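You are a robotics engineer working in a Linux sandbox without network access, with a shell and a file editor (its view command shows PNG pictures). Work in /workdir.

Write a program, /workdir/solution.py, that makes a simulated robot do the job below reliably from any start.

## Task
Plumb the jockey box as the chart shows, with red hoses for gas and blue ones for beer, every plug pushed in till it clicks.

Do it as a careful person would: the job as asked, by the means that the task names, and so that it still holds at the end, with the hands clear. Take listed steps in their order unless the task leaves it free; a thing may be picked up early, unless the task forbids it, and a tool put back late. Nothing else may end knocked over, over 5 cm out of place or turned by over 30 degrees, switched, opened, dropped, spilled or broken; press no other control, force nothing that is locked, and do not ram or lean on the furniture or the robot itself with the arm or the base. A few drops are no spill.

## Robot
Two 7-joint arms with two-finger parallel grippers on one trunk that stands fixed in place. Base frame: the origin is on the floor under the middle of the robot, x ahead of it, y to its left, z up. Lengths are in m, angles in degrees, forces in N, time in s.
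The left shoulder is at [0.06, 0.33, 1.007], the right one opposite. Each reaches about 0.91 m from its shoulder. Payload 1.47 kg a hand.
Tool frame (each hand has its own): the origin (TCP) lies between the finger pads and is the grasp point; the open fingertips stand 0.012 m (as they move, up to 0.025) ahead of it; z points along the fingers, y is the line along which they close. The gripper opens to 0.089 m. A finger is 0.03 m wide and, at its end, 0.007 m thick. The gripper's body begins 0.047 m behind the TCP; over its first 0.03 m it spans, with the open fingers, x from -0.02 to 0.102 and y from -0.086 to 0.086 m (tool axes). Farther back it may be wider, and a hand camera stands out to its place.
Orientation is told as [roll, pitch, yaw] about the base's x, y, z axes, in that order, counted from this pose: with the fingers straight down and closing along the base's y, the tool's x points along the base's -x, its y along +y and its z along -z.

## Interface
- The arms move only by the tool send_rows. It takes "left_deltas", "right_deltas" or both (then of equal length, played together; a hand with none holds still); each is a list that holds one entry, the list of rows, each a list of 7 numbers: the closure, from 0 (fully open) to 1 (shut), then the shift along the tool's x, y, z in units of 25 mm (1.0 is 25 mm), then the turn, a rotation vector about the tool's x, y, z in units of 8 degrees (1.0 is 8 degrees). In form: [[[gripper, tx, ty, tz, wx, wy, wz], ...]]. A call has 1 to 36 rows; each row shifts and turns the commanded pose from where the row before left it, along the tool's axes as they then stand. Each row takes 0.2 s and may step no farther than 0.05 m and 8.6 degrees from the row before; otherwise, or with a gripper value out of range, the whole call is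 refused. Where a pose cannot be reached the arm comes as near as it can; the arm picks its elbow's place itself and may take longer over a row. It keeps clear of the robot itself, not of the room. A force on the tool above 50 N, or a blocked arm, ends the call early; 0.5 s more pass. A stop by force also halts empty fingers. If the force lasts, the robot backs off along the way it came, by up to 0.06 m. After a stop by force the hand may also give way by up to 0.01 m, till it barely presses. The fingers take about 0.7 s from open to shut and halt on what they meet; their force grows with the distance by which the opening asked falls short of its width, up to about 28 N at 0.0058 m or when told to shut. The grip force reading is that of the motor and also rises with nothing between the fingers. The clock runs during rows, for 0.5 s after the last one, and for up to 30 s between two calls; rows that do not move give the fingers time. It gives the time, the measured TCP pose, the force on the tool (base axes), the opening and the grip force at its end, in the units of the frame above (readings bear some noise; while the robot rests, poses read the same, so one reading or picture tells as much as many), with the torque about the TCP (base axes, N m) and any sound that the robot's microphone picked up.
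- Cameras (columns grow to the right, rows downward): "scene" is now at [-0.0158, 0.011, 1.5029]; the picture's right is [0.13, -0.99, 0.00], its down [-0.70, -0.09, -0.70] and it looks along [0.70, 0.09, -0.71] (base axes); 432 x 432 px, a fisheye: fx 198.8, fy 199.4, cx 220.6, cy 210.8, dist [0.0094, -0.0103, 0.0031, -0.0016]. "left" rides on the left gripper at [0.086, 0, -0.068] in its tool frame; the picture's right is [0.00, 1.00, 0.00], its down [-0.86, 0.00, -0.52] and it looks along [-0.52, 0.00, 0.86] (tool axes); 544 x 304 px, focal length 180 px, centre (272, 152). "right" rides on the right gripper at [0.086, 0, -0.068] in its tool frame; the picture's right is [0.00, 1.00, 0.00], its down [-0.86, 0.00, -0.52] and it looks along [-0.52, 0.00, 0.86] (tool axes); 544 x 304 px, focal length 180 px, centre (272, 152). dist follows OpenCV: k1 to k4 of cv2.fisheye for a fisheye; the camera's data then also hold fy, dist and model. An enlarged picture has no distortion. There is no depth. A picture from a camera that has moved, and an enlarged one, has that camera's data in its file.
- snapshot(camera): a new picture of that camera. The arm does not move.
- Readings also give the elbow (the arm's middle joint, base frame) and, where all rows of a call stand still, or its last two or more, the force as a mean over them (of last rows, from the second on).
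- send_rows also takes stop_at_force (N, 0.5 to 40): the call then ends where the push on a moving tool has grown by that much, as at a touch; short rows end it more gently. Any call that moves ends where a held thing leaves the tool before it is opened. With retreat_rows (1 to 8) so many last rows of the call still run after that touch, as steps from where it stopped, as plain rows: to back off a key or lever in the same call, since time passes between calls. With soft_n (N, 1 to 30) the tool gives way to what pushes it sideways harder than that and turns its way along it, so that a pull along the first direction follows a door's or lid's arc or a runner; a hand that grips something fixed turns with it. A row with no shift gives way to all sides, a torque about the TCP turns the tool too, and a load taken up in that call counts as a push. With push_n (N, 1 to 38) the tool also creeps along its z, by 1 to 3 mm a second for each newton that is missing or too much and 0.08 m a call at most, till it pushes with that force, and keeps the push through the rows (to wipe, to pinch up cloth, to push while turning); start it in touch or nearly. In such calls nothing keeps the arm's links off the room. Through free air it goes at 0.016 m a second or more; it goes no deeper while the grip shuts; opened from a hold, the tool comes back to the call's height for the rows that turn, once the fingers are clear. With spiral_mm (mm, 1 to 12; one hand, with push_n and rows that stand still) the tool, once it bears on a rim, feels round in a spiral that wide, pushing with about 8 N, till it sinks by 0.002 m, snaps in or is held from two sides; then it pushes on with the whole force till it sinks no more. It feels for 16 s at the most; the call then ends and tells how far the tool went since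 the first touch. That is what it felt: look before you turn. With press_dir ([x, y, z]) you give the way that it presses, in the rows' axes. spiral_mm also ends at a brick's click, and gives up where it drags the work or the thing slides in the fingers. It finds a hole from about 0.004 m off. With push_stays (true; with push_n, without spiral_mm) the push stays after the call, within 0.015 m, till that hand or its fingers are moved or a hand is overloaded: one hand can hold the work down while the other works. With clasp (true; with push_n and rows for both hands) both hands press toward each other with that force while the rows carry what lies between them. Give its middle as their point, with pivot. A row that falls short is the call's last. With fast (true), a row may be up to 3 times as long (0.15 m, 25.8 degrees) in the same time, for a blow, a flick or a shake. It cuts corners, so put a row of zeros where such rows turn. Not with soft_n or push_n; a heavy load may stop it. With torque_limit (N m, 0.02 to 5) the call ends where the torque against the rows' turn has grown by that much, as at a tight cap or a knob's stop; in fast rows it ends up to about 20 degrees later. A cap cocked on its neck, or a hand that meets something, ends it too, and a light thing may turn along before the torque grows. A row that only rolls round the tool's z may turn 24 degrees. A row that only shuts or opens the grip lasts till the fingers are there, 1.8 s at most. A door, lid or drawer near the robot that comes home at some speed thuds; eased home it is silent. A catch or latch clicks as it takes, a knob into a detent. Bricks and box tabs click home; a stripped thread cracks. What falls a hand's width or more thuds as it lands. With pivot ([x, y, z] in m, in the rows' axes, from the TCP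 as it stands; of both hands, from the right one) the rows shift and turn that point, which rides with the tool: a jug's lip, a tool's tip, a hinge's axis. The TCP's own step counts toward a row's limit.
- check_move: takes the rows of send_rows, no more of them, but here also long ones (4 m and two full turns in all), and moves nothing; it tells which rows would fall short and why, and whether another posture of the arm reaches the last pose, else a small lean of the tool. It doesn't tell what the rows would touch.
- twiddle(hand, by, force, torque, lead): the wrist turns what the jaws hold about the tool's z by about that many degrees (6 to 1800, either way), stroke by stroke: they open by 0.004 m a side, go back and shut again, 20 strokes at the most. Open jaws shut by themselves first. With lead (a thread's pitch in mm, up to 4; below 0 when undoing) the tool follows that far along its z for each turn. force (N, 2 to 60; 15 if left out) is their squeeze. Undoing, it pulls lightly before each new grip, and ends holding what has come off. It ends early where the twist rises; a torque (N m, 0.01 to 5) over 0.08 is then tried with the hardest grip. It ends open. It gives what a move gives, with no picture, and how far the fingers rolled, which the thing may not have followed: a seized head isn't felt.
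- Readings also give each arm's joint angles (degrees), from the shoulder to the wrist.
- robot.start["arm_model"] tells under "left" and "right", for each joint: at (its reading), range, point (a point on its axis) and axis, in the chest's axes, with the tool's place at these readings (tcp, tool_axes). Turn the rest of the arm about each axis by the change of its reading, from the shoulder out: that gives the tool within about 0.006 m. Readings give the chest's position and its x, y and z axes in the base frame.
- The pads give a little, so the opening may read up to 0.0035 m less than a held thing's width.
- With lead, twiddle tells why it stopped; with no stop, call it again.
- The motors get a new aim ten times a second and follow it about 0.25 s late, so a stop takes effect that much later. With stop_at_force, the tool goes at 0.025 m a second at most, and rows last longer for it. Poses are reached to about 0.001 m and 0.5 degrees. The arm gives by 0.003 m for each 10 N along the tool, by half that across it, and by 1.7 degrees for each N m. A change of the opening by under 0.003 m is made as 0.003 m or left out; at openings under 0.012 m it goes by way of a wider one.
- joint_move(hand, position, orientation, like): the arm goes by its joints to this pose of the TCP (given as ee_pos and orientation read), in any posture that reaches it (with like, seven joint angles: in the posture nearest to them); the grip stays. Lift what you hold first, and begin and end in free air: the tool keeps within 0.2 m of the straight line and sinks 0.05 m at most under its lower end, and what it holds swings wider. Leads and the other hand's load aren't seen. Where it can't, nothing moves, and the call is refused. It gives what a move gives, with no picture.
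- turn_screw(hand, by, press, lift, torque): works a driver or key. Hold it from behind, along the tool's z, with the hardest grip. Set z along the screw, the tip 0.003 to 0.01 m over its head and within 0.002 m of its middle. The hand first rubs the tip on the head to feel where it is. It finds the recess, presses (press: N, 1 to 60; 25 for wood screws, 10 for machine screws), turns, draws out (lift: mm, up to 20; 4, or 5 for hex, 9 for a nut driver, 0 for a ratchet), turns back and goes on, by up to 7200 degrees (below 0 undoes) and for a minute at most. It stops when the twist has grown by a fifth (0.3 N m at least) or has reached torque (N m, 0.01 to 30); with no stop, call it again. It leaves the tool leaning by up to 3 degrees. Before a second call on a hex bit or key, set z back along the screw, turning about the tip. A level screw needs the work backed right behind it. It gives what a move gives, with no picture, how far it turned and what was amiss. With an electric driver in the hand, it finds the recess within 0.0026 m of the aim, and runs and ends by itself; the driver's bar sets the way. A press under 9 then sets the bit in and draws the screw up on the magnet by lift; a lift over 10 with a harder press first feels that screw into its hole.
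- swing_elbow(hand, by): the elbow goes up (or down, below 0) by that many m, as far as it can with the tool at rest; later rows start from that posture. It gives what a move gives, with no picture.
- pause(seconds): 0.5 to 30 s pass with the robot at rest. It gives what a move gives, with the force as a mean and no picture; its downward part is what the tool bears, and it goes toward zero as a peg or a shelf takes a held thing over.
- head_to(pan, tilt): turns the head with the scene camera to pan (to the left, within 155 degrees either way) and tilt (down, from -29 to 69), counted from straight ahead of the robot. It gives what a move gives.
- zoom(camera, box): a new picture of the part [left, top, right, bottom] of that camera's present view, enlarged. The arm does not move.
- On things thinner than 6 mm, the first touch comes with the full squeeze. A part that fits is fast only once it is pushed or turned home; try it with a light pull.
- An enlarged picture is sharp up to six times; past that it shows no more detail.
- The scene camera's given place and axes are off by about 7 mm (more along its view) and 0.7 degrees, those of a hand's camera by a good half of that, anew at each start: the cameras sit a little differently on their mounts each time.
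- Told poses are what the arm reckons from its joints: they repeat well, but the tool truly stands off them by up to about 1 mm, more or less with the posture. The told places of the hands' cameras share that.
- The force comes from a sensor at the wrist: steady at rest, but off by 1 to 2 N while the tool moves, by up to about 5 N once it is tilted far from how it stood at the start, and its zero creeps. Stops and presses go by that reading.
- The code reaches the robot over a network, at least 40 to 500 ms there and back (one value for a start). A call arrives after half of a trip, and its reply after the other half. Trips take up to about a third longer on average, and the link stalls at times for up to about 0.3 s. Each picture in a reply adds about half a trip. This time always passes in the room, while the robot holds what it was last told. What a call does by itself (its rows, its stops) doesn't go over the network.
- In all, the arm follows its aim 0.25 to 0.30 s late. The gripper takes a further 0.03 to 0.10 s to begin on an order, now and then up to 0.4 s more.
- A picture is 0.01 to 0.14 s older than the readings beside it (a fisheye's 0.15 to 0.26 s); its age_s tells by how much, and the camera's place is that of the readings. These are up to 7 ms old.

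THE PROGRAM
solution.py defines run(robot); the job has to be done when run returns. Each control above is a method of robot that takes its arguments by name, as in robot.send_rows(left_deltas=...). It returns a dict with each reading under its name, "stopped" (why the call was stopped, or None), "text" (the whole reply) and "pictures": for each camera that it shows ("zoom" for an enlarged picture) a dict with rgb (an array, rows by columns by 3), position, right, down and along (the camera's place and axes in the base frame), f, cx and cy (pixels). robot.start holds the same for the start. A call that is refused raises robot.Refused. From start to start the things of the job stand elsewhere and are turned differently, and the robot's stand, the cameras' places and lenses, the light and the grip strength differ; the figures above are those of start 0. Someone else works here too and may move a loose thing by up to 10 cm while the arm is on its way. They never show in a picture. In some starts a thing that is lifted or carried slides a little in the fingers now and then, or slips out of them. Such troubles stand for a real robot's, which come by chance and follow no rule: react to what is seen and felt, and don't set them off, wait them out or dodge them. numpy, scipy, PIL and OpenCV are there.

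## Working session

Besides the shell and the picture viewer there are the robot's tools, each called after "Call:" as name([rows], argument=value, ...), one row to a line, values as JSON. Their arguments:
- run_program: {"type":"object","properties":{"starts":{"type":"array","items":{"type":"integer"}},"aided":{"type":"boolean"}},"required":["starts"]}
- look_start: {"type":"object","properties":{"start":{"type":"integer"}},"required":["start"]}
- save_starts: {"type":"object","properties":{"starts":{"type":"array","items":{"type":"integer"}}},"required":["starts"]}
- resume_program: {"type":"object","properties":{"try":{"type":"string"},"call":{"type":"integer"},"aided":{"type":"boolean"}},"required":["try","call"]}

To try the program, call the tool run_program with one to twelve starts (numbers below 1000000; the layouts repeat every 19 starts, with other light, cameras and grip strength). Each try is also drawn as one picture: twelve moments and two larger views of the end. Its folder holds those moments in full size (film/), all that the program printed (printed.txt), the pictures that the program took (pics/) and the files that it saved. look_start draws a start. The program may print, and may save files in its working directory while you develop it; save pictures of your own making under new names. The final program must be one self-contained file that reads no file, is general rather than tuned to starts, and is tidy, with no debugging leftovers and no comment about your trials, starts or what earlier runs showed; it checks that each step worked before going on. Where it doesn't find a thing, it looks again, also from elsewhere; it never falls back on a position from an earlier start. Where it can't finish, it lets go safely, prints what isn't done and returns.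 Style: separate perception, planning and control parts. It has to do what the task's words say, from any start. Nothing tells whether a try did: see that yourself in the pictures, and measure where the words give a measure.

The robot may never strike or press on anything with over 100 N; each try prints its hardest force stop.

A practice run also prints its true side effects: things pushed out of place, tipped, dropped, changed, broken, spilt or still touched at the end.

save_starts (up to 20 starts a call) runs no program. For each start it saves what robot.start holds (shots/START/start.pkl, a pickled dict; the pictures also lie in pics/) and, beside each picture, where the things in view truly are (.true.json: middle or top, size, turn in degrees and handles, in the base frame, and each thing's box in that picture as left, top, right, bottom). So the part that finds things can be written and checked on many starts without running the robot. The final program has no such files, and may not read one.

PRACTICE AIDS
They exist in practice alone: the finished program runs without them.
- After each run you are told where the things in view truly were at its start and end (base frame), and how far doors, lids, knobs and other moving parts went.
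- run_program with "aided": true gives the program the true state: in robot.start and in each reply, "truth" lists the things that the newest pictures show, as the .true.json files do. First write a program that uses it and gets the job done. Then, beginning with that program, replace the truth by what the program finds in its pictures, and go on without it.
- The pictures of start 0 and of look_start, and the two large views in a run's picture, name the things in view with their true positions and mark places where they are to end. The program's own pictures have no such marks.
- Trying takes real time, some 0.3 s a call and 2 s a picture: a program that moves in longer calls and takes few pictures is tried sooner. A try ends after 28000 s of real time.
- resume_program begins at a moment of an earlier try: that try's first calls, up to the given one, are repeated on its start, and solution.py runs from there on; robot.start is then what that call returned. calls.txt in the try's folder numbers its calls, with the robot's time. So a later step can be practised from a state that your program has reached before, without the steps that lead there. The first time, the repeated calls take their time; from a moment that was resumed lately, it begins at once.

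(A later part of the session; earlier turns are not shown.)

Call:
run_program(starts=[4], aided=true)

```text
start 4: the program ran to its end; ended at 10 s after 9 calls; force stops 0; side effects: none; picture: runs/003_start4/film.png
truly, at the start (base frame, m): blue hose middle [0.253, -0.181, 0.744]; blue hose plug middle [0.276, 0.153, 0.748], turned 142.0 degrees; blue hose plug middle [0.275, -0.52, 0.748], turned -3.0 degrees; red hose middle [0.327, -0.075, 0.746]; red hose plug middle [0.309, 0.261, 0.748], turned 169.0 degrees; red hose plug middle [0.208, -0.376, 0.749], turned -132.0 degrees; blue hose middle [0.439, -0.229, 0.747]; blue hose plug middle [0.442, 0.11, 0.748], turned 180.0 degrees; blue hose plug middle [0.424, -0.565, 0.748], turned -17.0 degrees; red hose middle [0.405, -0.064, 0.744]; red hose plug middle [0.399, 0.281, 0.748], turned -175.0 degrees; red hose plug middle [0.415, -0.409, 0.748], turned -165.0 degrees; twin gas regulator middle [0.566, 0.055, 0.873], turned -81.0 degrees; small stout keg middle [0.515, 0.23, 0.823], turned -90.0 degrees; jockey box middle [0.664, -0.197, 0.874], turned -91.0 degrees; small cider keg middle [0.56, -0.426, 0.823], turned -95.0 degrees
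truly, at the end (base frame, m): blue hose middle [0.253, -0.181, 0.744]; blue hose plug middle [0.276, 0.153, 0.748], turned 142.0 degrees; blue hose plug middle [0.275, -0.52, 0.748], turned -3.0 degrees; red hose middle [0.327, -0.075, 0.746]; red hose plug middle [0.309, 0.261, 0.748], turned 169.0 degrees; red hose plug middle [0.208, -0.376, 0.749], turned -132.0 degrees; blue hose middle [0.439, -0.229, 0.747]; blue hose plug middle [0.442, 0.11, 0.748], turned 180.0 degrees; blue hose plug middle [0.424, -0.565, 0.748], turned -17.0 degrees; red hose middle [0.405, -0.064, 0.744]; red hose plug middle [0.399, 0.281, 0.748], turned -175.0 degrees; red hose plug middle [0.415, -0.409, 0.748], turned -165.0 degrees; twin gas regulator middle [0.566, 0.055, 0.873], turned -81.0 degrees; jockey box middle [0.664, -0.197, 0.874], turned -91.0 degrees; small stout keg middle [0.515, 0.23, 0.823], turned -90.0 degrees; small cider keg middle [0.56, -0.426, 0.823], turned -95.0 degrees
0.03, 'rgb': (304, 544, 3)}
[{'name': 'blue hose', 'centre': [0.253, -0.181, 0.744], 'corners': [[0.276, -0.495, 0.748], [0.268, 0.129, 0.748], [0.268, 0.129, 0.748], [0.276, -0.495, 0.748]], 'top_z': 0.748}, {'name': 'blue hose plug', 'centre': [0.276, 0.153, 0.748], 'size': [0.017, 0.017, 0.055], 'yaw': 142.0, 'tilt': 90, 'foot_top_z': [0.74, 0.757]}, {'name': 'blue hose plug', 'centre': [0.275, -0.52, 0.748], 'size': [0.017, 0.017, 0.055], 'yaw': -3.0, 'tilt': 90, 'foot_top_z': [0.74, 0.757]}, {'name': 'red hose', 'centre': [0.327, -0.075, 0.746], 'corners': [[0.313, 0.236, 0.748], [0.313, 0.236, 0.748], [0.224, -0.356, 0.75], [0.224, -0.356, 0.75]], 'top_z': 0.751}, {'name': 'red hose plug', 'centre': [0.309, 0.261, 0.748], 'size': [0.017, 0.017, 0.055], 'yaw': 169.0, 'tilt': 90, 'foot_top_z':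 [0.74, 0.757]}, {'name': 'red hose plug', 'centre': [0.208, -0.376, 0.749], 'size': [0.017, 0.017, 0.055], 'yaw': -132.0, 'tilt': 88, 'foot_top_z': [0.739, 0.758]}, {'name': 'blue hose', 'centre': [0.439, -0.229, 0.747], 'corners': [[0.429, -0.54, 0.748], [0.439, 0.085, 0.748], [0.439, 0.085, 0.748], [0.429, -0.54, 0.748]], 'top_z': 0.752}, {'name': 'blue hose plug', 'centre': [0.442, 0.11, 0.748], 'size': [0.017, 0.017, 0.055], 'yaw': 180.0, 'tilt': 90, 'foot_top_z': [0.74, 0.757]}, {'name': 'blue hose plug', 'centre': [0.424, -0.565, 0.748], 'size': [0.017, 0.017, 0.055], 'yaw': -17.0, 'tilt': 90, 'foot_top_z': [0.74, 0.757]}, {'name': 'red hose', 'centre': [0.405, -0.064, 0.744], 'corners': [[0.413, -0.384, 0.748], [0.4, 0.255, 0.748], [0.4, 0.255, 0.748], [0.413, -0.384, 0.748]], 'top_z': 0.748}, {'name': 'red hose plug', 'centre': [0.399, 0.281, 0.748], 'size': [0.017, 0.017, 0.055], 'yaw': -175.0, 'tilt': 90, 'foot_top_z': [0.74, 0.757]}, {'name': 'red hose plug', 'centre': [0.415, -0.409, 0.748], 'size': [0.017, 0.017, 0.055], 'yaw': -165.0, 'tilt': 90, 'foot_top_z': [0.74, 0.757]}, {'name': 'twin gas regulator', 'centre': [0.566, 0.055, 0.873], 'size': [0.15, 0.16, 0.266], 'yaw': -81.0, 'tilt': 0, 'foot_top_z': [0.74, 1.006]}, {'name': 'jockey box', 'centre': [0.664, -0.197, 0.874], 'size': [0.258, 0.344, 0.268], 'yaw': -91.0, 'tilt': 0, 'foot_top_z': [0.74, 1.008]}, {'name': 'small stout keg', 'centre': [0.515, 0.23, 0.823], 'size': [0.146, 0.146, 0.166], 'yaw': -90.0, 'tilt': 0, 'foot_top_z': [0.74, 0.906]}, {'name': 'small cider keg', 'centre': [0.56, -0.426, 0.823], 'size': [0.146, 0.146, 0.166], 'yaw': -95.0, 'tilt': 0, 'foot_top_z': [0.74, 0.906]}]
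```

```bash
cd /workdir; ls -R runs/003_start4; cut -c1-400 runs/003_start4/printed.txt; cat runs/003_start4/calls.txt
```

```text
runs/003_start4:
calls.txt
film
film.png
pics
printed.txt
solution.py

runs/003_start4/film:
00_0s.png
01_0s.png
02_5s.png
03_5s.png
04_5s.png
05_5s.png
06_6s.png
07_6s.png
08_6s.png
09_6s.png
10_10s.png
11_10s.png

runs/003_start4/pics:
000_left.json
000_left.png
000_right.json
000_right.png
000_scene.json
000_scene.png
005_scene.json
005_scene.png
006_zoom.json
006_zoom.png
007_zoom.json
007_zoom.png
009_right.json
009_right.png
010_zoom.json
010_zoom.png
[{'name': 'blue hose', 'centre': [0.253, -0.181, 0.744], 'corners': [[0.276, -0.495, 0.748], [0.268, 0.129, 0.748], [0.268, 0.129, 0.748], [0.276, -0.495, 0.748]], 'top_z': 0.748}, {'name': 'blue hose plug', 'centre': [0.276, 0.153, 0.748], 'size': [0.017, 0.017, 0.055], 'yaw': 142.0, 'tilt': 90, 'foot_top_z': [0.74, 0.757]}, {'name': 'blue hose plug', 'centre': [0.275, -0.52, 0.748], 'size': [0.0
time_s: 2.1
left_ee_pos: [0.2494, 0.451, 1.0997]
left_orientation: [0.0, -0.1, 0.1]
left_ft_force: [0.1, 0.3, 0.3]
left_torque: [-0.02, 0.02, 0.0]
left_width: 0.0888
left_gripper_force: 0.0
left_joint angles: [46.0, -71.1, -30.8, 129.9, -32.3, 114.5, -159.5]
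left_elbow: [-0.1032, 0.5379, 1.1449]
right_ee_pos: [0.3225, -0.2215, 1.1307]
right_orientation: [0.0, 0.1, 0.0]
right_ft_force: [0.1, 0.0, -0.2]
right_torque: [0.01, 0.02, 0.0]
right_width: 0.0888
right_gripper_force: 0.1
right_joint angles: [63.1, -41.1, -24.2, 120.8, -15.7, 97.5, -137.7]
right_elbow: [0.008, -0.479, 1.2591]
chest position: [-0.0002, 0.0, 1.007]
chest axes: [[1.0, 0.0001, 0.0], [-0.0001, 1.0, -0.0001], [0.0, 0.0001, 1.0]]
head pan, tilt: [-23.0, 59.4]
time_s: 5.5
left_ee_pos: [0.2498, 0.4502, 1.1001]
left_orientation: [0.2, 0.0, 0.2]
left_ft_force: [0.0, 0.1, 0.0]
left_torque: [-0.02, 0.01, 0.0]
left_width: 0.0888
left_gripper_force: 0.1
left_joint angles: [46.1, -70.9, -30.8, 129.8, -32.2, 114.5, -159.4]
left_elbow: [-0.1021, 0.5371, 1.146]
right_ee_pos: [0.2498, -0.5001, 1.1]
right_orientation: [0.0, 0.0, 0.1]
right_ft_force: [-0.3, 0.1, -0.3]
right_torque: [-0.02, -0.04, 0.0]
right_width: 0.0888
right_gripper_force: 0.0
right_joint angles: [49.7, -74.9, -34.7, 125.5, -39.2, 119.7, -162.6]
right_elbow: [-0.0928, -0.5559, 1.1248]
chest position: [-0.0002, -0.0001, 1.007]
chest axes: [[1.0, 0.0, 0.0], [0.0, 1.0, 0.0], [0.0, 0.0, 1.0]]
head pan, tilt: [10.0, 34.9] []
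taken
[{'name': 'blue hose', 'centre': [0.253, -0.181, 0.744], 'corners': [[0.276, -0.495, 0.748], [0.268, 0.129, 0.748], [0.268, 0.129, 0.748], [0.276, -0.495, 0.748]], 'top_z': 0.748}, {'name': 'blue hose plug', 'centre': [0.276, 0.153, 0.748], 'size': [0.017, 0.017, 0.055], 'yaw': 142.0, 'tilt': 90, 'foot_top_z': [0.74, 0.757]}, {'name': 'blue hose plug', 'centre': [0.275, -0.52, 0.748], 'size': [0.0
3.20 times; it has an f, cx and cy of its own {'position': array([-0.0087,  0.0165,  1.5193]), 'right': array([ 0.1742, -0.9847,  0.    ]), 'down': array([-0.5635, -0.0997, -0.8201]), 'along': array([ 0.8075,  0.1429, -0.5722]), 'f': 637.1, 'cx': 331.4, 'cy': 295.2, 'age_s': 0.194, 'rgb': (432, 432, 3)}
time_s: 9.5
left_ee_pos: [0.2498, 0.4501, 1.1002]
left_orientation: [0.2, 0.0, 0.1]
left_ft_force: [0.0, 0.0, 0.1]
left_torque: [-0.01, 0.0, 0.0]
left_width: 0.0888
left_gripper_force: 0.2
left_joint angles: [46.1, -70.9, -30.7, 129.9, -32.2, 114.4, -159.4]
left_elbow: [-0.1031, 0.537, 1.1459]
right_ee_pos: [0.4195, -0.1, 0.8497]
right_orientation: [0.1, -30.0, -0.2]
right_ft_force: [-0.5, 0.2, 0.2]
right_torque: [-0.06, -0.07, -0.02]
right_width: 0.0888
right_gripper_force: 0.1
right_joint angles: [42.1, -5.2, -9.0, 150.8, -63.6, 18.6, -88.4]
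right_elbow: [0.084, -0.3189, 1.3029]
chest position: [-0.0002, -0.0001, 1.007]
chest axes: [[1.0, 0.0001, 0.0], [-0.0001, 1.0, 0.0001], [0.0, -0.0001, 1.0]]
head pan, tilt: [10.0, 34.9]
3.04 times; it has an f, cx and cy of its own {'position': array([ 0.3108, -0.0989,  0.8659]), 'right': array([0.0025, 1.    , 0.0031]), 'down': array([ 0.4847, -0.0039,  0.8746]), 'along': array([ 8.746e-01, -7.000e-04, -4.847e-01]), 'f': 546.6, 'cx': 278.1, 'cy': 158.1, 'age_s': 0.03, 'rgb': (304, 544, 3)}
[{'name': 'blue hose', 'centre': [0.253, -0.181, 0.744], 'corners': [[0.276, -0.495, 0.748], [0.268, 0.129, 0.748], [0.268, 0.129, 0.748], [0.276, -0.495, 0.748]], 'top_z': 0.748}, {'name': 'blue hose plug', 'centre': [0.276, 0.153, 0.748], 'size': [0.017, 0.017, 0.055], 'yaw': 142.0, 'tilt': 90, 'foot_top_z': [0.74, 0.757]}, {'name': 'blue hose plug', 'centre': [0.275, -0.52, 0.748], 'size': [0.0
1 2.1 s joint_move
2 3.9 s joint_move
3 5.5 s head_to
4 5.7 s snapshot
5 6.1 s zoom
6 6.5 s zoom
7 9.5 s joint_move
8 9.8 s snapshot
9 10.2 s zoom
```

View /workdir/runs/003_start4/film.png

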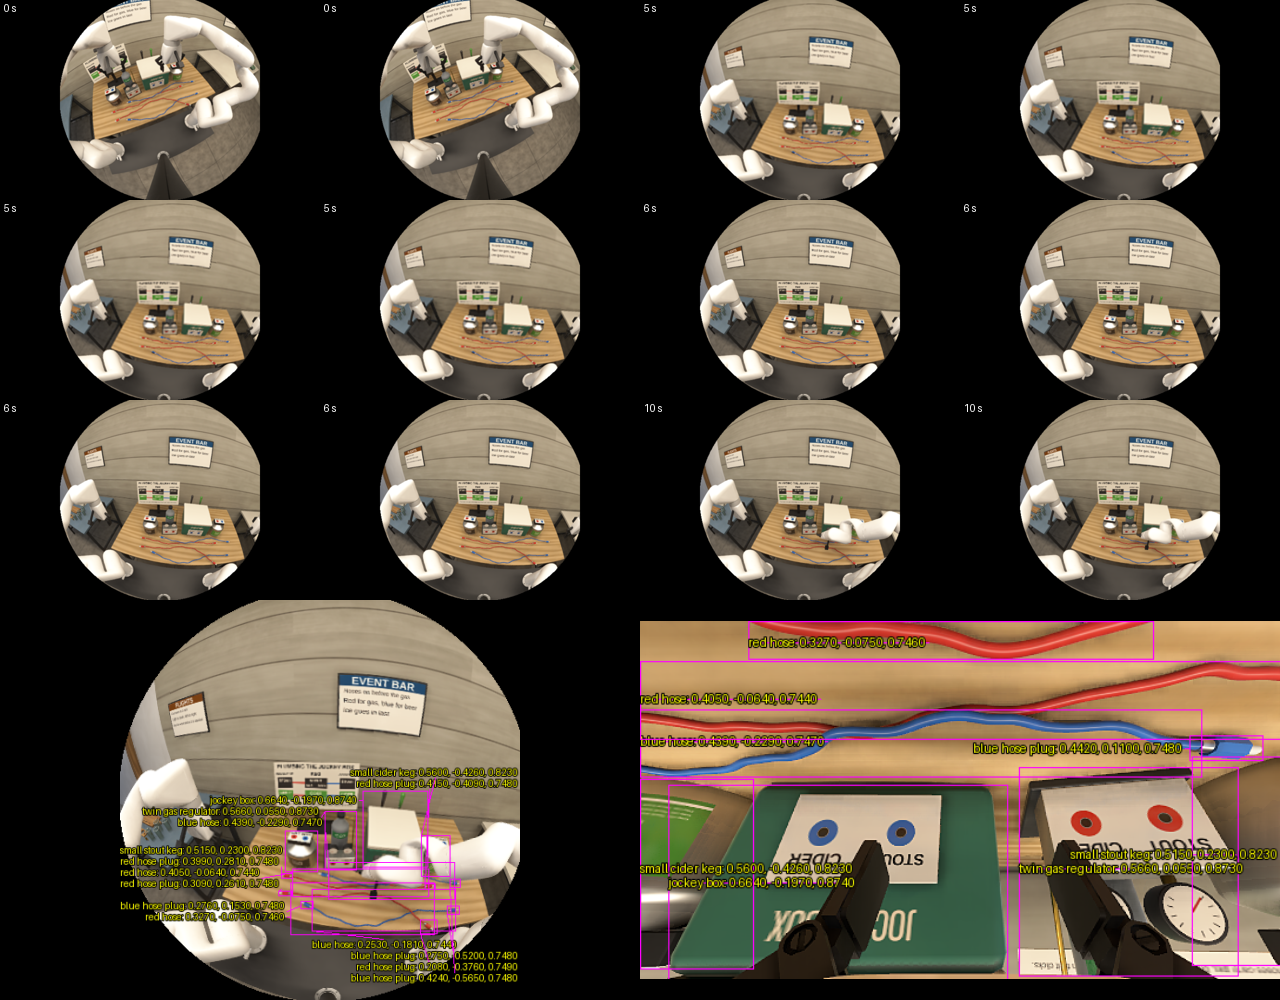

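```bash
cd /workdir; python3 -c "
import cv2, numpy as np
p='runs/003_start4/pics/'
a=cv2.imread(p+'006_zoom.png');b=cv2.imread(p+'007_zoom.png');c=cv2.imread(p+'009_right.png')[::-1,::-1];d=cv2.imread(p+'010_zoom.png')[::-1,::-1]
print(a.shape,b.shape,c.shape,d.shape)
top=np.hstack([cv2.resize(a,(544,544)),cv2.resize(b,(544,544))])
cv2.imwrite('v/a.png',np.vstack([top,np.hstack([c,d])]))
"; cat runs/003_start4/pics/007_zoom.json
```

```text
(432, 432, 3) (432, 432, 3) (304, 544, 3) (304, 544, 3)
{"position": [-0.0087, 0.0165, 1.5193], "right": [0.1742, -0.9847, 0.0], "down": [-0.5635, -0.0997, -0.8201], "along": [0.8075, 0.1429, -0.5722], "f": 301.1, "cx": 217.4, "cy": 133.9, "age_s": 0.186}
```

View /workdir/v/a.png

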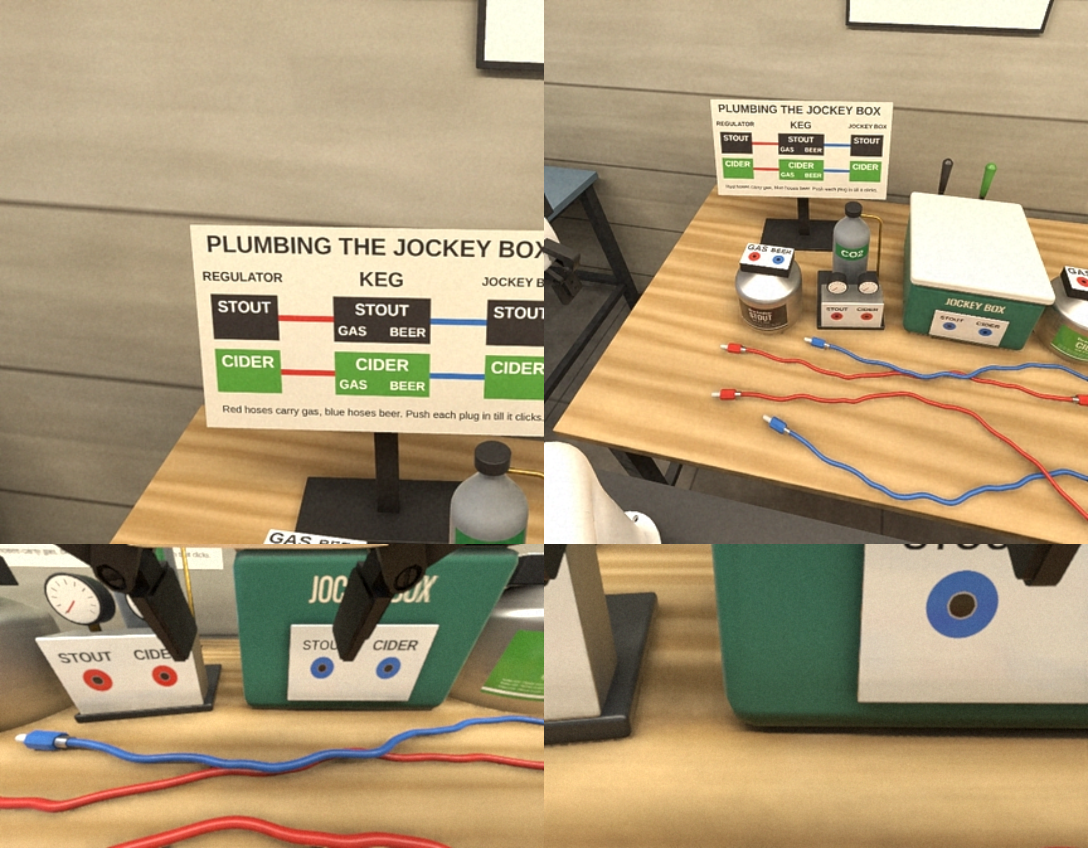

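```bash
cd /workdir; cat > solution.py <<'E'
import numpy as np, time
def zoomat(robot,cam,pic,p,half):
    d=np.array(p)-pic['position']; z=d@pic['along']
    u=pic['cx']+pic['f']*(d@pic['right'])/z; v=pic['cy']+pic['f']*(d@pic['down'])/z
    return robot.zoom(camera=cam,box=[int(u-half*1.79),int(v-half),int(u+half*1.79),int(v+half)])
def run(robot):
    r=robot.joint_move(hand='right',position=[0.25,-0.5,1.1],orientation=[0,0,0])
    r=robot.joint_move(hand='left',position=[0.309,0.261,0.80],orientation=[0,0,0])
    r=robot.snapshot(camera='left'); pic=r['pictures']['left']
    zoomat(robot,'left',pic,[0.309,0.261,0.748],35)
    r=robot.joint_move(hand='left',position=[0.309,0.261,0.80],orientation=[0,0,90])
    r=robot.snapshot(camera='left'); pic=r['pictures']['left']
    zoomat(robot,'left',pic,[0.309,0.261,0.748],35)
    r=robot.joint_move(hand='left',position=[0.309,0.28,0.80],orientation=[0,0,-90])
    r=robot.snapshot(camera='left'); pic=r['pictures']['left']
    zoomat(robot,'left',pic,[0.309,0.261,0.748],35)
    r=robot.joint_move(hand='left',position=[0.35,0.23,0.97],orientation=[0,0,0])
    r=robot.joint_move(hand='left',position=[0.50,0.23,0.97],orientation=[0,0,0])
    r=robot.snapshot(camera='left'); pic=r['pictures']['left']
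    zoomat(robot,'left',pic,[0.515,0.23,0.90],45)
    r=robot.joint_move(hand='left',position=[0.40,0.23,0.95],orientation=[0,-40,0])
    r=robot.snapshot(camera='left'); pic=r['pictures']['left']
    zoomat(robot,'left',pic,[0.515,0.23,0.90],45)
    r=robot.joint_move(hand='left',position=[0.35,0.15,1.0],orientation=[0,0,0])
    r=robot.joint_move(hand='right',position=[0.35,-0.15,1.05],orientation=[0,-60,90])
    print(r['text'])
    t=time.time()
    r=robot.send_rows(left_deltas=[[[0.75,0,0,0,0,0,0]]])
    print(time.time()-t,r['text'],list(r['pictures']),list(r))
    r=robot.snapshot(camera='right')
    r=robot.check_move(left_deltas=[[[0.75,0,0,-30,0,0,0],[0.75,0,0,-30,0,0,0]]])
    print(r)
    r=robot.check_move(left_deltas=[[[0.75,0,0,3,0,0,0]]])
    print(r)
E
```

```text
(no output)
```

Call:
run_program(starts=[4])

```text
start 4: the program ran to its end; ended at 32 s after 23 calls; force stops 0; side effects: none; picture: runs/004_start4/film.png
truly, at the start (base frame, m): blue hose middle [0.253, -0.181, 0.744]; blue hose plug middle [0.276, 0.153, 0.748], turned 142.0 degrees; blue hose plug middle [0.275, -0.52, 0.748], turned -3.0 degrees; red hose middle [0.327, -0.075, 0.746]; red hose plug middle [0.309, 0.261, 0.748], turned 169.0 degrees; red hose plug middle [0.208, -0.376, 0.749], turned -132.0 degrees; blue hose middle [0.439, -0.229, 0.747]; blue hose plug middle [0.442, 0.11, 0.748], turned 180.0 degrees; blue hose plug middle [0.424, -0.565, 0.748], turned -17.0 degrees; red hose middle [0.405, -0.064, 0.744]; red hose plug middle [0.399, 0.281, 0.748], turned -175.0 degrees; red hose plug middle [0.415, -0.409, 0.748], turned -165.0 degrees; twin gas regulator middle [0.566, 0.055, 0.873], turned -81.0 degrees; small stout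 keg middle [0.515, 0.23, 0.823], turned -90.0 degrees; jockey box middle [0.664, -0.197, 0.874], turned -91.0 degrees; small cider keg middle [0.56, -0.426, 0.823], turned -95.0 degrees
truly, at the end (base frame, m): blue hose middle [0.253, -0.181, 0.744]; blue hose plug middle [0.276, 0.153, 0.748], turned 142.0 degrees; red hose middle [0.327, -0.075, 0.746]; red hose plug middle [0.309, 0.261, 0.748], turned 169.0 degrees; blue hose middle [0.439, -0.229, 0.747]; blue hose plug middle [0.442, 0.11, 0.748], turned 180.0 degrees; red hose middle [0.405, -0.064, 0.744]; red hose plug middle [0.399, 0.281, 0.748], turned -175.0 degrees; small stout keg middle [0.515, 0.23, 0.823], turned -90.0 degrees; twin gas regulator middle [0.566, 0.055, 0.873], turned -81.0 degrees; jockey box middle [0.664, -0.197, 0.874], turned -91.0 degrees; plumbing chart middle [0.76, 0.203, 0.943], turned -83.0 degrees; small cider keg middle [0.56, -0.426, 0.823], turned -95.0 degrees
eft_orientation: [0.1, -0.2, 0.0]
left_ft_force: [0.0, 0.1, 0.0]
left_torque: [-0.03, 0.0, 0.0]
left_width: 0.0888
left_gripper_force: 0.1
left_joint angles: [-45.8, -58.2, 54.0, 132.9, 43.4, 90.1, 170.5]
left_elbow: [-0.072, 0.134, 1.1879]
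right_ee_pos: [0.3498, -0.1497, 1.05]
right_orientation: [0.1, -60.3, 89.9]
right_ft_force: [-0.5, -0.7, 0.1]
right_torque: [-0.01, -0.01, -0.02]
right_width: 0.0888
right_gripper_force: 0.1
right_joint angles: [-13.5, -34.2, 6.9, 149.4, 63.4, 85.4, 63.5]
right_elbow: [-0.057, -0.296, 1.2791]
chest position: [-0.0002, -0.0001, 1.007]
chest axes: [[1.0, 0.0, 0.0], [0.0, 1.0, 0.0], [0.0, 0.0, 1.0]]
head pan, tilt: [-23.0, 59.4]
0.7127196788787842 time_s: 30.9
left_ee_pos: [0.3503, 0.15, 0.9996]
left_orientation: [0.1, -0.2, 0.0]
left_ft_force: [0.0, 0.2, 0.0]
left_mean force: [-0.03, 0.12, -0.01]
left_torque: [-0.03, 0.0, -0.01]
left_width: 0.022
left_gripper_force: 0.0
left_joint angles: [-45.8, -58.2, 54.0, 132.9, 43.4, 90.1, 170.5]
left_elbow: [-0.072, 0.134, 1.1879]
right_ee_pos: [0.3497, -0.1497, 1.0499]
right_orientation: [0.0, -60.2, 90.1]
right_ft_force: [-0.5, -0.3, 0.3]
right_mean force: [-0.56, -0.29, 0.05]
right_torque: [-0.06, -0.01, -0.01]
right_width: 0.0888
right_gripper_force: 0.0
right_joint angles: [-13.5, -34.2, 6.8, 149.4, 63.4, 85.4, 63.4]
right_elbow: [-0.057, -0.296, 1.2791]
left joints allow a turn about the tool's z of: [360.0, -40.0]
chest position: [-0.0002, -0.0001, 1.007]
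chest axes: [[1.0, 0.0, 0.0], [0.0, 1.0, 0.0], [0.0, 0.0, 1.0]]
head pan, tilt: [-23.0, 59.4] [] ['stopped', 'text', 'time_s', 'left_ee_pos', 'left_orientation', 'left_ft_force', 'left_mean force', 'left_torque', 'left_width', 'left_gripper_force', 'left_joint angles', 'left_elbow', 'right_ee_pos', 'right_orientation', 'right_ft_force', 'right_mean force', 'right_torque', 'right_width', 'right_gripper_force', 'right_joint angles', 'right_elbow', "left joints allow a turn about the tool's z of", 'chest position', 'chest axes', 'head pan, tilt', 'pictures']
{'stopped': None, 'text': "left hand would fall short: row 1, 2 (row 1: the arm would meet the robot's body; short by 0.413 m and 0.0 degrees; no clear posture reaches the last pose from here)", 'left hand would fall short': "row 1, 2 (row 1: the arm would meet the robot's body; short by 0.413 m and 0.0 degrees; no clear posture reaches the last pose from here)", 'pictures': {}}
{'stopped': None, 'text': 'every row is in reach', 'every row is in reach': '', 'pictures': {}}
```

```bash
cd /workdir; cat > mont.py <<'E'
import sys,cv2,numpy as np,glob,os
# usage: mont.py out cols scale files...
out=sys.argv[1];cols=int(sys.argv[2]);sc=float(sys.argv[3]);ims=[]
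for f in sys.argv[4:]:
    a=cv2.imread(f)
    if a.shape[:2]!=(304,544):
        k=min(304/a.shape[0],544/a.shape[1]);a=cv2.resize(a,None,fx=k,fy=k,interpolation=cv2.INTER_AREA)
        b=np.zeros((304,544,3),np.uint8);b[:a.shape[0],:a.shape[1]]=a[:304,:544];a=b
    a=cv2.resize(a,None,fx=sc,fy=sc,interpolation=cv2.INTER_AREA if sc<1 else cv2.INTER_CUBIC)
    cv2.putText(a,os.path.basename(f)[:-4],(3,14),0,0.5,(0,255,255),1);ims.append(a)
while len(ims)%cols: ims.append(np.zeros_like(ims[0]))
cv2.imwrite(out,np.vstack([np.hstack(ims[i:i+cols]) for i in range(0,len(ims),cols)]))
E
ls runs/004_start4/pics; python3 mont.py v/a.png 3 1 $(ls runs/004_start4/pics/*.png | grep -v 000_)
```

```text
000_left.json
000_left.png
000_right.json
000_right.png
000_scene.json
000_scene.png
003_left.json
003_left.png
004_zoom.json
004_zoom.png
007_left.json
007_left.png
008_zoom.json
008_zoom.png
011_left.json
011_left.png
012_zoom.json
012_zoom.png
015_left.json
015_left.png
017_zoom.json
017_zoom.png
019_left.json
019_left.png
020_zoom.json
020_zoom.png
026_right.json
026_right.png
```

View /workdir/v/a.png

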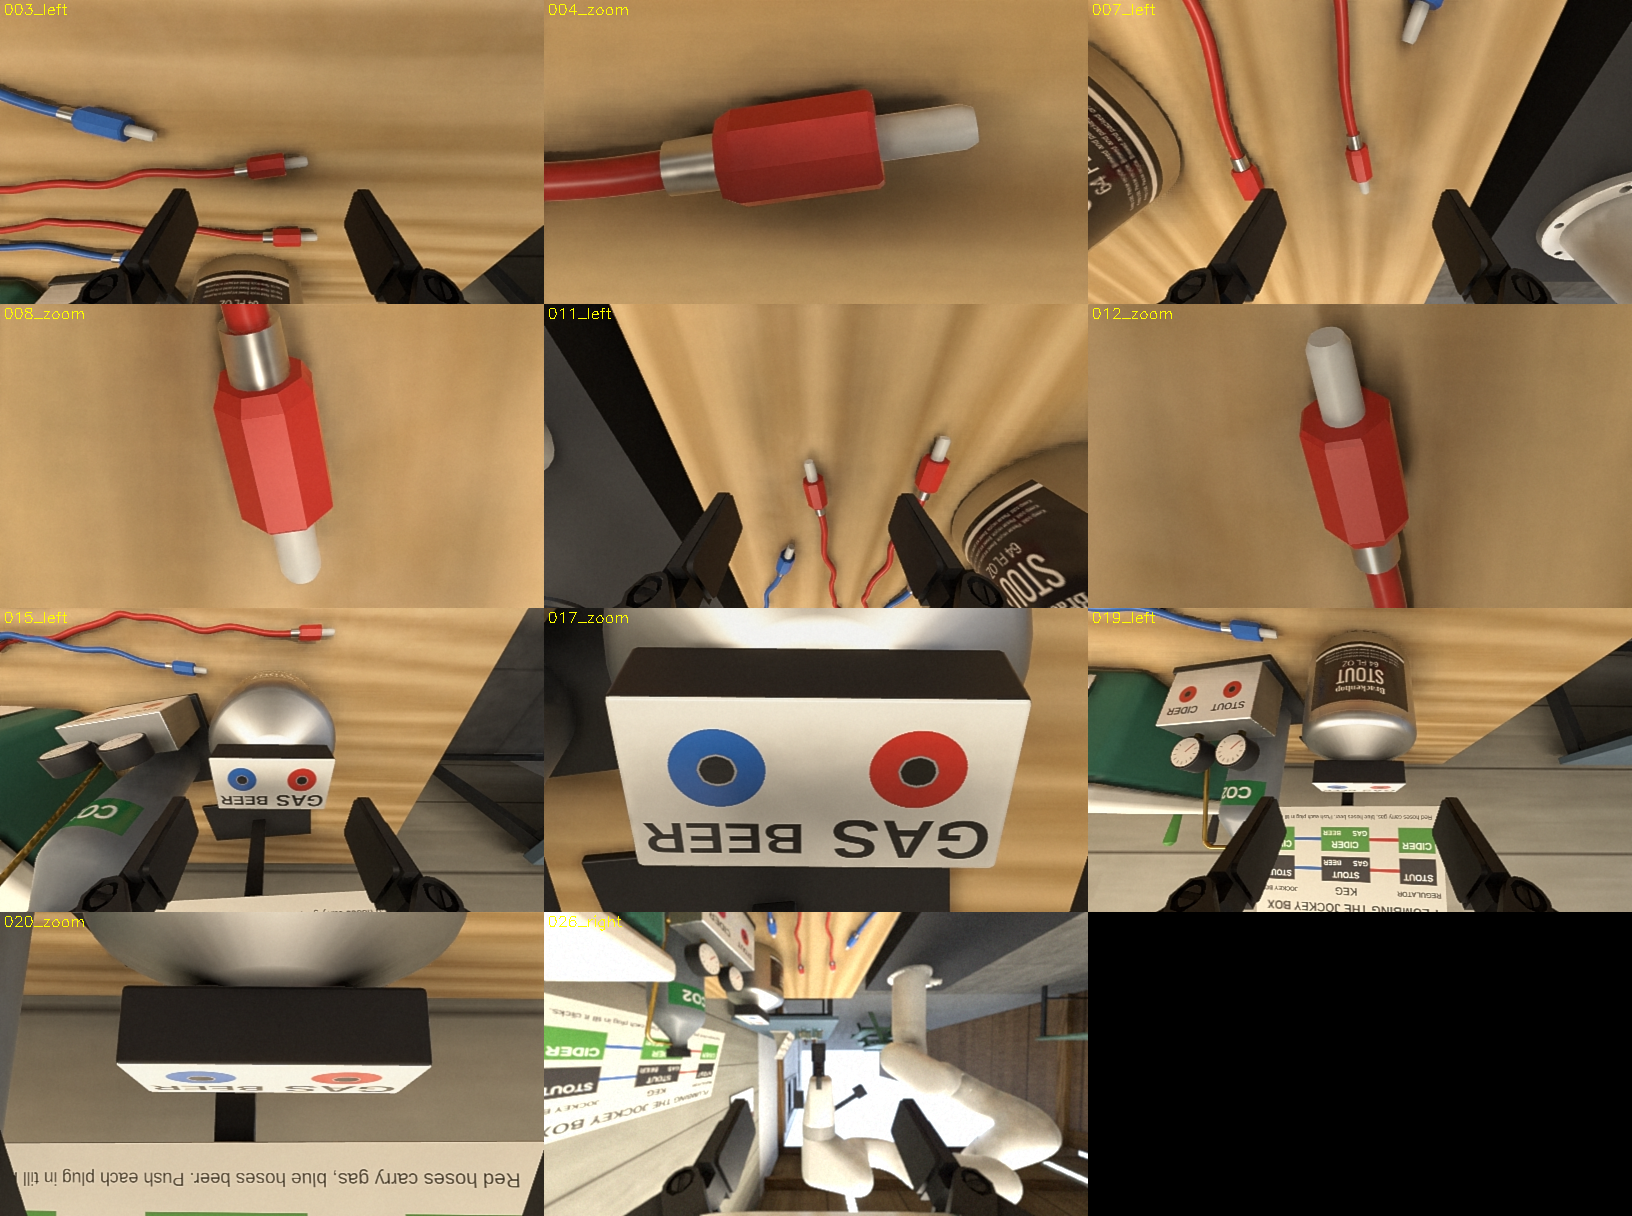

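```bash
cd /workdir; cat > dev.py <<'E'
import numpy as np, cv2, json, glob, os, pickle
def load(path):
    path=path[:-4] if path.endswith('.png') else path
    d=json.load(open(path+'.json'))
    d={k:(np.array(v) if isinstance(v,list) else v) for k,v in d.items()}
    d['rgb']=cv2.imread(path+'.png')[:,:,::-1].copy()
    return d
def ray(p,u,v):
    d=p['along']+p['right']*(u-p['cx'])/p['f']+p['down']*(v-p['cy'])/p['f']
    return d/np.linalg.norm(d)
def onz(p,u,v,z):
    d=ray(p,u,v); return p['position']+d*(z-p['position'][2])/d[2]
def proj(p,X):
    d=np.asarray(X)-p['position']; z=d@p['along']
    return np.stack([p['cx']+p['f']*(d@p['right'])/z,p['cy']+p['f']*(d@p['down'])/z],-1)
def tri(obs):
    A=np.zeros((3,3));b=np.zeros(3)
    for p,u,v in obs:
        d=ray(p,u,v);M=np.eye(3)-np.outer(d,d);A+=M;b+=M@p['position']
    return np.linalg.solve(A,b)
E
python3 - <<'E'
from dev import *
P='runs/004_start4/pics/'
p=load(P+'004_zoom')
for n,(u,v) in dict(ferr0=(119,168),body0=(171,160),body1=(335,139),tip=(433,124),bt=(250,101),bb=(258,196),st=(390,108),sb=(396,153),ft=(143,138),fb=(147,193),ht=(60,157),hb=(60,198)).items():
    print(n,onz(p,u,v,0.748).round(4))
a=load(P+'017_zoom');b=load(P+'020_zoom')
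r=tri([(a,375,163),(b,346,166)]);bl=tri([(a,172,161),(b,200,165)]);print(r,bl,np.linalg.norm(r-bl))
for uv in [(62,90),(486,92),(451,259),(95,256),(326,161),(424,161),(355,163),(395,163)]: print(onz(a,*uv,0.906).round(4))
c=load('runs/003_start4/pics/009_right');d=load(P+'019_left')
print(tri([(c,543-97,303-136),(d,144,81)]),tri([(c,543-165,303-132),(d,100,86)]))
im=load(P+'026_right')['rgb'][110:290,230:380]
cv2.imwrite('v/a.png',cv2.resize(im[::-1,::-1,::-1],None,fx=4,fy=4,interpolation=cv2.INTER_CUBIC))
E
```

```text
ferr0 [0.312  0.2312 0.748 ]
body0 [0.3101 0.2413 0.748 ]
body1 [0.3053 0.2722 0.748 ]
tip [0.3019 0.2901 0.748 ]
bt [0.2969 0.2565 0.748 ]
bb [0.3188 0.2577 0.748 ]
st [0.2984 0.2819 0.748 ]
sb [0.3085 0.2838 0.748 ]
ft [0.305  0.2364 0.748 ]
fb [0.318 0.236 0.748]
ht [0.3094 0.2203 0.748 ]
hb [0.3193 0.2189 0.748 ]
[0.51389687 0.2573211  0.90523026] [0.51362029 0.20247689 0.90491598] 0.0548458114709708
[0.4905 0.1769 0.906 ]
[0.4908 0.2838 0.906 ]
[0.5495 0.2839 0.906 ]
[0.5486 0.1766 0.906 ]
[0.5127 0.2444 0.906 ]
[0.5126 0.271  0.906 ]
[0.5133 0.2523 0.906 ]
[0.5133 0.2632 0.906 ]
[0.47217793 0.07247589 0.79223491] [0.4812674  0.01012997 0.79247544]
```

View /workdir/v/a.png

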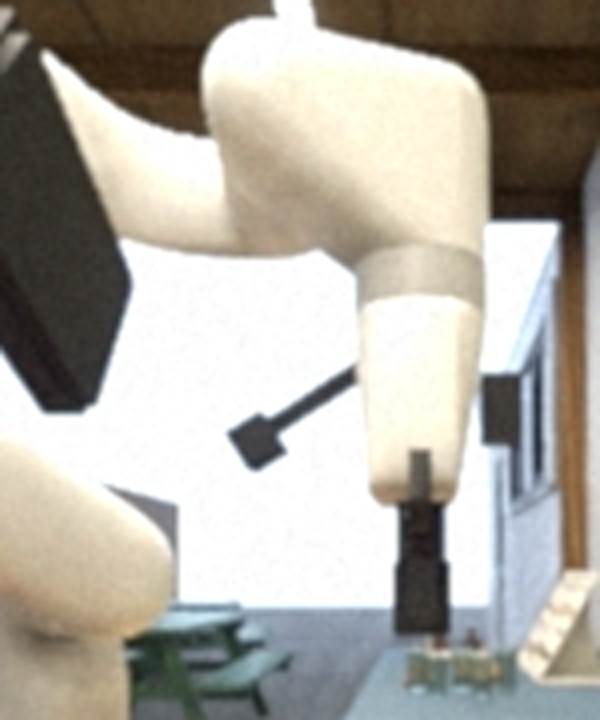

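```bash
cd /workdir; cat > lib0.py <<'E'
import numpy as np, time
from scipy.spatial.transform import Rotation as Rot
R0=np.diag([-1.,1,-1])
def rot_of(rpy): return Rot.from_euler('xyz',rpy,degrees=True).as_matrix()@R0
def rpy_of(R): return Rot.from_matrix(R@R0).as_euler('xyz',degrees=True)
def unit(v): v=np.asarray(v,float); return v/np.linalg.norm(v)
class Bot:
    def __init__(s,robot):
        s.r=robot; s.last=dict(robot.start); s.grip={'left':0.,'right':0.}
    def call(s,name,**k):
        t=time.time(); r=getattr(s.r,name)(**k)
        if 'left_ee_pos' in r: s.last=r
        s.dt=time.time()-t
        return r
    def pose(s,h): return np.array(s.last[h+'_ee_pos']),rot_of(s.last[h+'_orientation'])
    def rows(s,h,way,step=0.04,turn=8):
        p,R=s.pose(h); out=[]
        for q,Q in way:
            q=np.array(q,float)
            w=Rot.from_matrix(R.T@Q).as_rotvec()
            n=max(1,int(np.ceil(max(np.linalg.norm(q-p)/step,np.degrees(np.linalg.norm(w))/turn))))
            for i in range(n):
                out.append([s.grip[h],*(R.T@(q-p)/n/0.025),*(np.degrees(w)/n/8)])
                R=R@Rot.from_rotvec(w/n).as_matrix()
            p=q
        return [[float(x) for x in r] for r in out]
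    def go(s,h,way,step=0.04,turn=8,still=0,**k):
        rows=s.rows(h,way,step,turn)+[[s.grip[h]]+[0]*6]*still
        for i in range(0,len(rows),36):
            r=s.call('send_rows',**{h+'_deltas':[rows[i:i+36]]},**k)
            if r['stopped']: break
        s.show(h,r,way[-1]); return r
    def hold(s,h,n=1,**k):
        r=s.call('send_rows',**{h+'_deltas':[[[s.grip[h]]+[0]*6]*n]},**k); s.show(h,r); return r
    def jaws(s,h,w):
        s.grip[h]=float(np.clip(1-w/0.0888,0,1)); return s.hold(h)
    def show(s,h,r,goal=None):
        p,R=s.pose(h)
        e='' if goal is None else f'err {((p-goal[0])*1000).round(1)} {np.degrees(Rot.from_matrix(R.T@goal[1]).magnitude()):.1f}'
        extra=[l for l in r['text'].split('\n') if not l.startswith(('left_','right_','chest','head pan','time_s')) and 'joints allow' not in l]
        print(f"t{r['time_s']} ({s.dt:.1f}s) {h} {p} {r[h+'_orientation']} {e} F{r[h+'_ft_force']} T{r[h+'_torque']} w{r[h+'_width']} g{r[h+'_gripper_force']} q{r[h+'_joint angles']} {extra}")
    def jump(s,h,p,R,like=None):
        k={} if like is None else dict(like=[float(x) for x in like])
        r=s.call('joint_move',hand=h,position=[float(x) for x in p],orientation=[float(x) for x in rpy_of(R)],**k); s.show(h,r,(p,R)); return r
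    def snap(s,c): return s.call('snapshot',camera=c)['pictures'][c]
    def zoom(s,c,box): return s.call('zoom',camera=c,box=[int(b) for b in box])['pictures']['zoom']
def grasp_frame(axis,up,tilt):
    a=unit(axis); u=unit(up-a*(a@up)); t=np.radians(tilt)
    z=-u*np.cos(t)+a*np.sin(t); x=-a*np.cos(t)-u*np.sin(t)
    return np.column_stack([x,np.cross(z,x),z])
UP=np.array([0,0,1.])
E
cat > exp.py <<'E'
def run(robot):
    b=Bot(robot)
    b.jump('right',[0.25,-0.45,1.1],R0)
    h='left'
    ax=unit([-0.0101,0.0589,0]); c=np.array([0.309,0.261,0.7485])
    front=c+ax*0.0115
    R=grasp_frame(ax,UP,12)
    g=front-ax*0.019
    b.jaws(h,0.032)
    tcp=g-R[:,2]*0.019
    b.go(h,[(tcp+UP*0.15,R),(tcp+UP*0.02,R)])
    b.zoom(h,[182,130,362,230])
    b.go(h,[(tcp-UP*0.01,R)],step=0.004,stop_at_force=3)
    p,_=b.pose(h); print('touch',p-tcp)
    b.hold(h,3)
    b.go(h,[(p+UP*0.002,R)])
    b.jaws(h,0)
    p,R=b.pose(h)
    tip_t=R.T@(c+ax*0.0275-p); ax_t=R.T@ax; print('tip in tool',tip_t,ax_t)
    b.zoom(h,[182,130,362,230])
    b.go(h,[(p+UP*0.10,R)])
    b.snap(h)
    b.zoom(h,[182,130,362,230])
    S=np.array([0.4722,0.0725,0.7922]); n=unit([np.cos(np.radians(9)),np.sin(np.radians(9)),0])
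    Q=grasp_frame(n,UP,12)
    at=lambda d:S+n*d-Q@tip_t
    b.go(h,[(at(-0.06)+UP*0.06,Q),(at(-0.015),Q)])
    b.snap(h);b.zoom(h,[182,130,362,230])
    b.zoom('scene',[90,120,230,260])
    for d in np.arange(-0.002,0.024,0.002):
        r=b.go(h,[(at(d),Q)],still=2)
        if np.linalg.norm(r['left_ft_force'])>25: break
    b.zoom(h,[182,130,362,230])
    b.jaws(h,0.035)
    p,R=b.pose(h)
    b.go(h,[(p+UP*0.05-n*0.01,R)])
    b.snap(h)
    b.go(h,[(p+UP*0.25-n*0.1,R)])
    b.snap(h)
E
cat lib0.py exp.py > solution.py
```

```text
(no output)
```

Call:
run_program(starts=[4], aided=true)

```text
start 4: the program ran to its end; ended at 45 s after 35 calls; force stops 0; side effects: none; picture: runs/005_start4/film.png
truly, at the start (base frame, m): blue hose middle [0.253, -0.181, 0.744]; blue hose plug middle [0.276, 0.153, 0.748], turned 142.0 degrees; blue hose plug middle [0.275, -0.52, 0.748], turned -3.0 degrees; red hose middle [0.327, -0.075, 0.746]; red hose plug middle [0.309, 0.261, 0.748], turned 169.0 degrees; red hose plug middle [0.208, -0.376, 0.749], turned -132.0 degrees; blue hose middle [0.439, -0.229, 0.747]; blue hose plug middle [0.442, 0.11, 0.748], turned 180.0 degrees; blue hose plug middle [0.424, -0.565, 0.748], turned -17.0 degrees; red hose middle [0.405, -0.064, 0.744]; red hose plug middle [0.399, 0.281, 0.748], turned -175.0 degrees; red hose plug middle [0.415, -0.409, 0.748], turned -165.0 degrees; twin gas regulator middle [0.566, 0.055, 0.873], turned -81.0 degrees; small stout keg middle [0.515, 0.23, 0.823], turned -90.0 degrees; jockey box middle [0.664, -0.197, 0.874], turned -91.0 degrees; small cider keg middle [0.56, -0.426, 0.823], turned -95.0 degrees
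truly, at the end (base frame, m): blue hose middle [0.253, -0.181, 0.744]; blue hose plug middle [0.276, 0.153, 0.748], turned 137.0 degrees; blue hose plug middle [0.275, -0.52, 0.748], turned -13.0 degrees; red hose middle [0.311, -0.136, 0.754]; red hose plug middle [0.465, 0.071, 0.791], turned 20.0 degrees; red hose plug middle [0.195, -0.407, 0.748], turned 180.0 degrees; blue hose middle [0.439, -0.229, 0.747]; blue hose plug middle [0.442, 0.11, 0.748], turned 180.0 degrees; blue hose plug middle [0.424, -0.565, 0.748], turned -17.0 degrees; red hose middle [0.405, -0.064, 0.744]; red hose plug middle [0.399, 0.281, 0.748], turned -175.0 degrees; red hose plug middle [0.415, -0.409, 0.748], turned -165.0 degrees; twin gas regulator middle [0.566, 0.055, 0.873], turned -81.0 degrees; small stout keg middle [0.515, 0.23, 0.823], turned -90.0 degrees; small cider keg middle [0.56, -0.426, 0.823], turned -95.0 degrees; jockey box middle [0.664, -0.197, 0.874], turned -91.0 degrees
F[0.0, 0.1, -0.2] T[-0.01, 0.0, -0.01] w0.0168 g28.2 q[28.9, 8.8, 7.9, 137.6, -22.3, 26.7, -115.0] []
t26.3 (1.0s) left [0.4372 0.0664 0.8125] [0.2, -11.8, 9.0] err [-0.4 -0.  -0.6] 0.3 F[0.1, 0.1, 0.0] T[-0.01, 0.01, 0.0] w0.0168 g27.3 q[28.6, 9.1, 8.0, 137.0, -21.7, 27.4, -115.8] []
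t27.7 (0.8s) left [0.4394 0.067  0.8136] [-0.1, -12.2, 9.1] err [-0.2  0.3  0.5] 0.2 F[0.1, 0.2, -0.2] T[-0.02, 0.0, -0.01] w0.0164 g28.3 q[28.6, 9.0, 7.8, 137.1, -22.0, 27.0, -115.6] []
t29.1 (0.7s) left [0.4419 0.0669 0.8135] [0.2, -11.8, 9.0] err [ 0.4 -0.2  0.4] 0.3 F[0.0, 0.1, -0.2] T[-0.02, -0.01, -0.01] w0.0164 g27.9 q[28.3, 9.5, 7.9, 136.2, -21.4, 27.7, -116.4] []
t30.4 (0.8s) left [0.4431 0.0676 0.8123] [-0.1, -12.2, 9.1] err [-0.4  0.2 -0.8] 0.2 F[0.0, 0.2, -0.2] T[-0.02, 0.0, -0.01] w0.0164 g27.7 q[28.4, 9.6, 7.7, 136.5, -22.1, 26.9, -115.9] []
t31.9 (1.2s) left [0.4459 0.0679 0.8126] [0.2, -11.8, 8.8] err [ 0.4  0.2 -0.5] 0.3 F[-1.1, 1.3, -0.5] T[0.0, 0.05, 0.05] w0.0164 g28.0 q[28.0, 10.0, 7.9, 135.7, -21.3, 27.7, -117.2] []
t33.3 (0.8s) left [0.446  0.0679 0.8126] [0.0, -11.9, 8.9] err [-1.5 -0.1 -0.5] 0.1 F[-2.4, 1.3, -2.1] T[0.01, 0.1, 0.06] w0.0164 g27.6 q[28.0, 9.9, 7.8, 135.9, -21.5, 27.3, -116.9] []
t34.7 (0.7s) left [0.4476 0.0681 0.813 ] [0.1, -11.7, 8.8] err [-1.8 -0.2 -0.1] 0.4 F[-5.5, 0.9, -2.1] T[0.01, 0.2, 0.07] w0.0164 g28.1 q[27.8, 10.2, 7.9, 135.5, -21.1, 27.7, -117.6] []
t36.0 (0.7s) left [0.4522 0.0686 0.8127] [-0.2, -12.1, 9.4] err [ 0.8 -0.  -0.4] 0.4 F[-4.0, 1.1, -3.0] T[-0.02, 0.16, 0.05] w0.0164 g27.7 q[27.7, 10.5, 7.6, 135.2, -21.5, 27.1, -117.0] []
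t37.4 (1.1s) left [0.4526 0.069  0.8127] [-0.2, -12.0, 9.0] err [-0.8  0.1 -0.4] 0.2 F[-6.1, 1.9, -1.5] T[0.01, 0.2, 0.11] w0.0164 g27.8 q[27.5, 10.6, 7.7, 135.2, -21.3, 27.1, -117.8] []
t38.8 (1.0s) left [0.453  0.0688 0.8129] [0.4, -11.7, 8.8] err [-2.4 -0.5 -0.2] 0.5 F[-10.1, 2.0, 0.2] T[0.01, 0.26, 0.11] w0.0168 g28.1 q[27.5, 10.9, 7.8, 134.5, -21.3, 28.2, -117.8] []
t40.8 (0.7s) left [0.4531 0.0687 0.813 ] [0.4, -11.7, 8.9]  F[0.0, 0.2, 0.1] T[-0.05, 0.0, -0.01] w0.0345 g0.1 q[27.5, 10.8, 7.8, 134.5, -21.1, 28.2, -117.9] []
t42.0 (0.3s) left [0.4476 0.0684 0.865 ] [0.0, -12.3, 9.0] err [4.4 1.3 2. ] 0.7 F[0.0, 0.1, -0.1] T[-0.02, 0.01, 0.0] w0.0345 g0.0 q[26.9, 3.0, 9.7, 134.3, -16.2, 35.1, -121.8] []
t44.3 (0.7s) left [0.3544 0.0523 1.0628] [0.2, -11.8, 8.7] err [ 0.1 -0.8 -0.2] 0.3 F[-0.2, 0.5, -0.3] T[-0.06, -0.02, -0.01] w0.0345 g0.1 q[32.4, -20.6, 13.8, 123.3, -5.2, 70.1, -124.1] []
```

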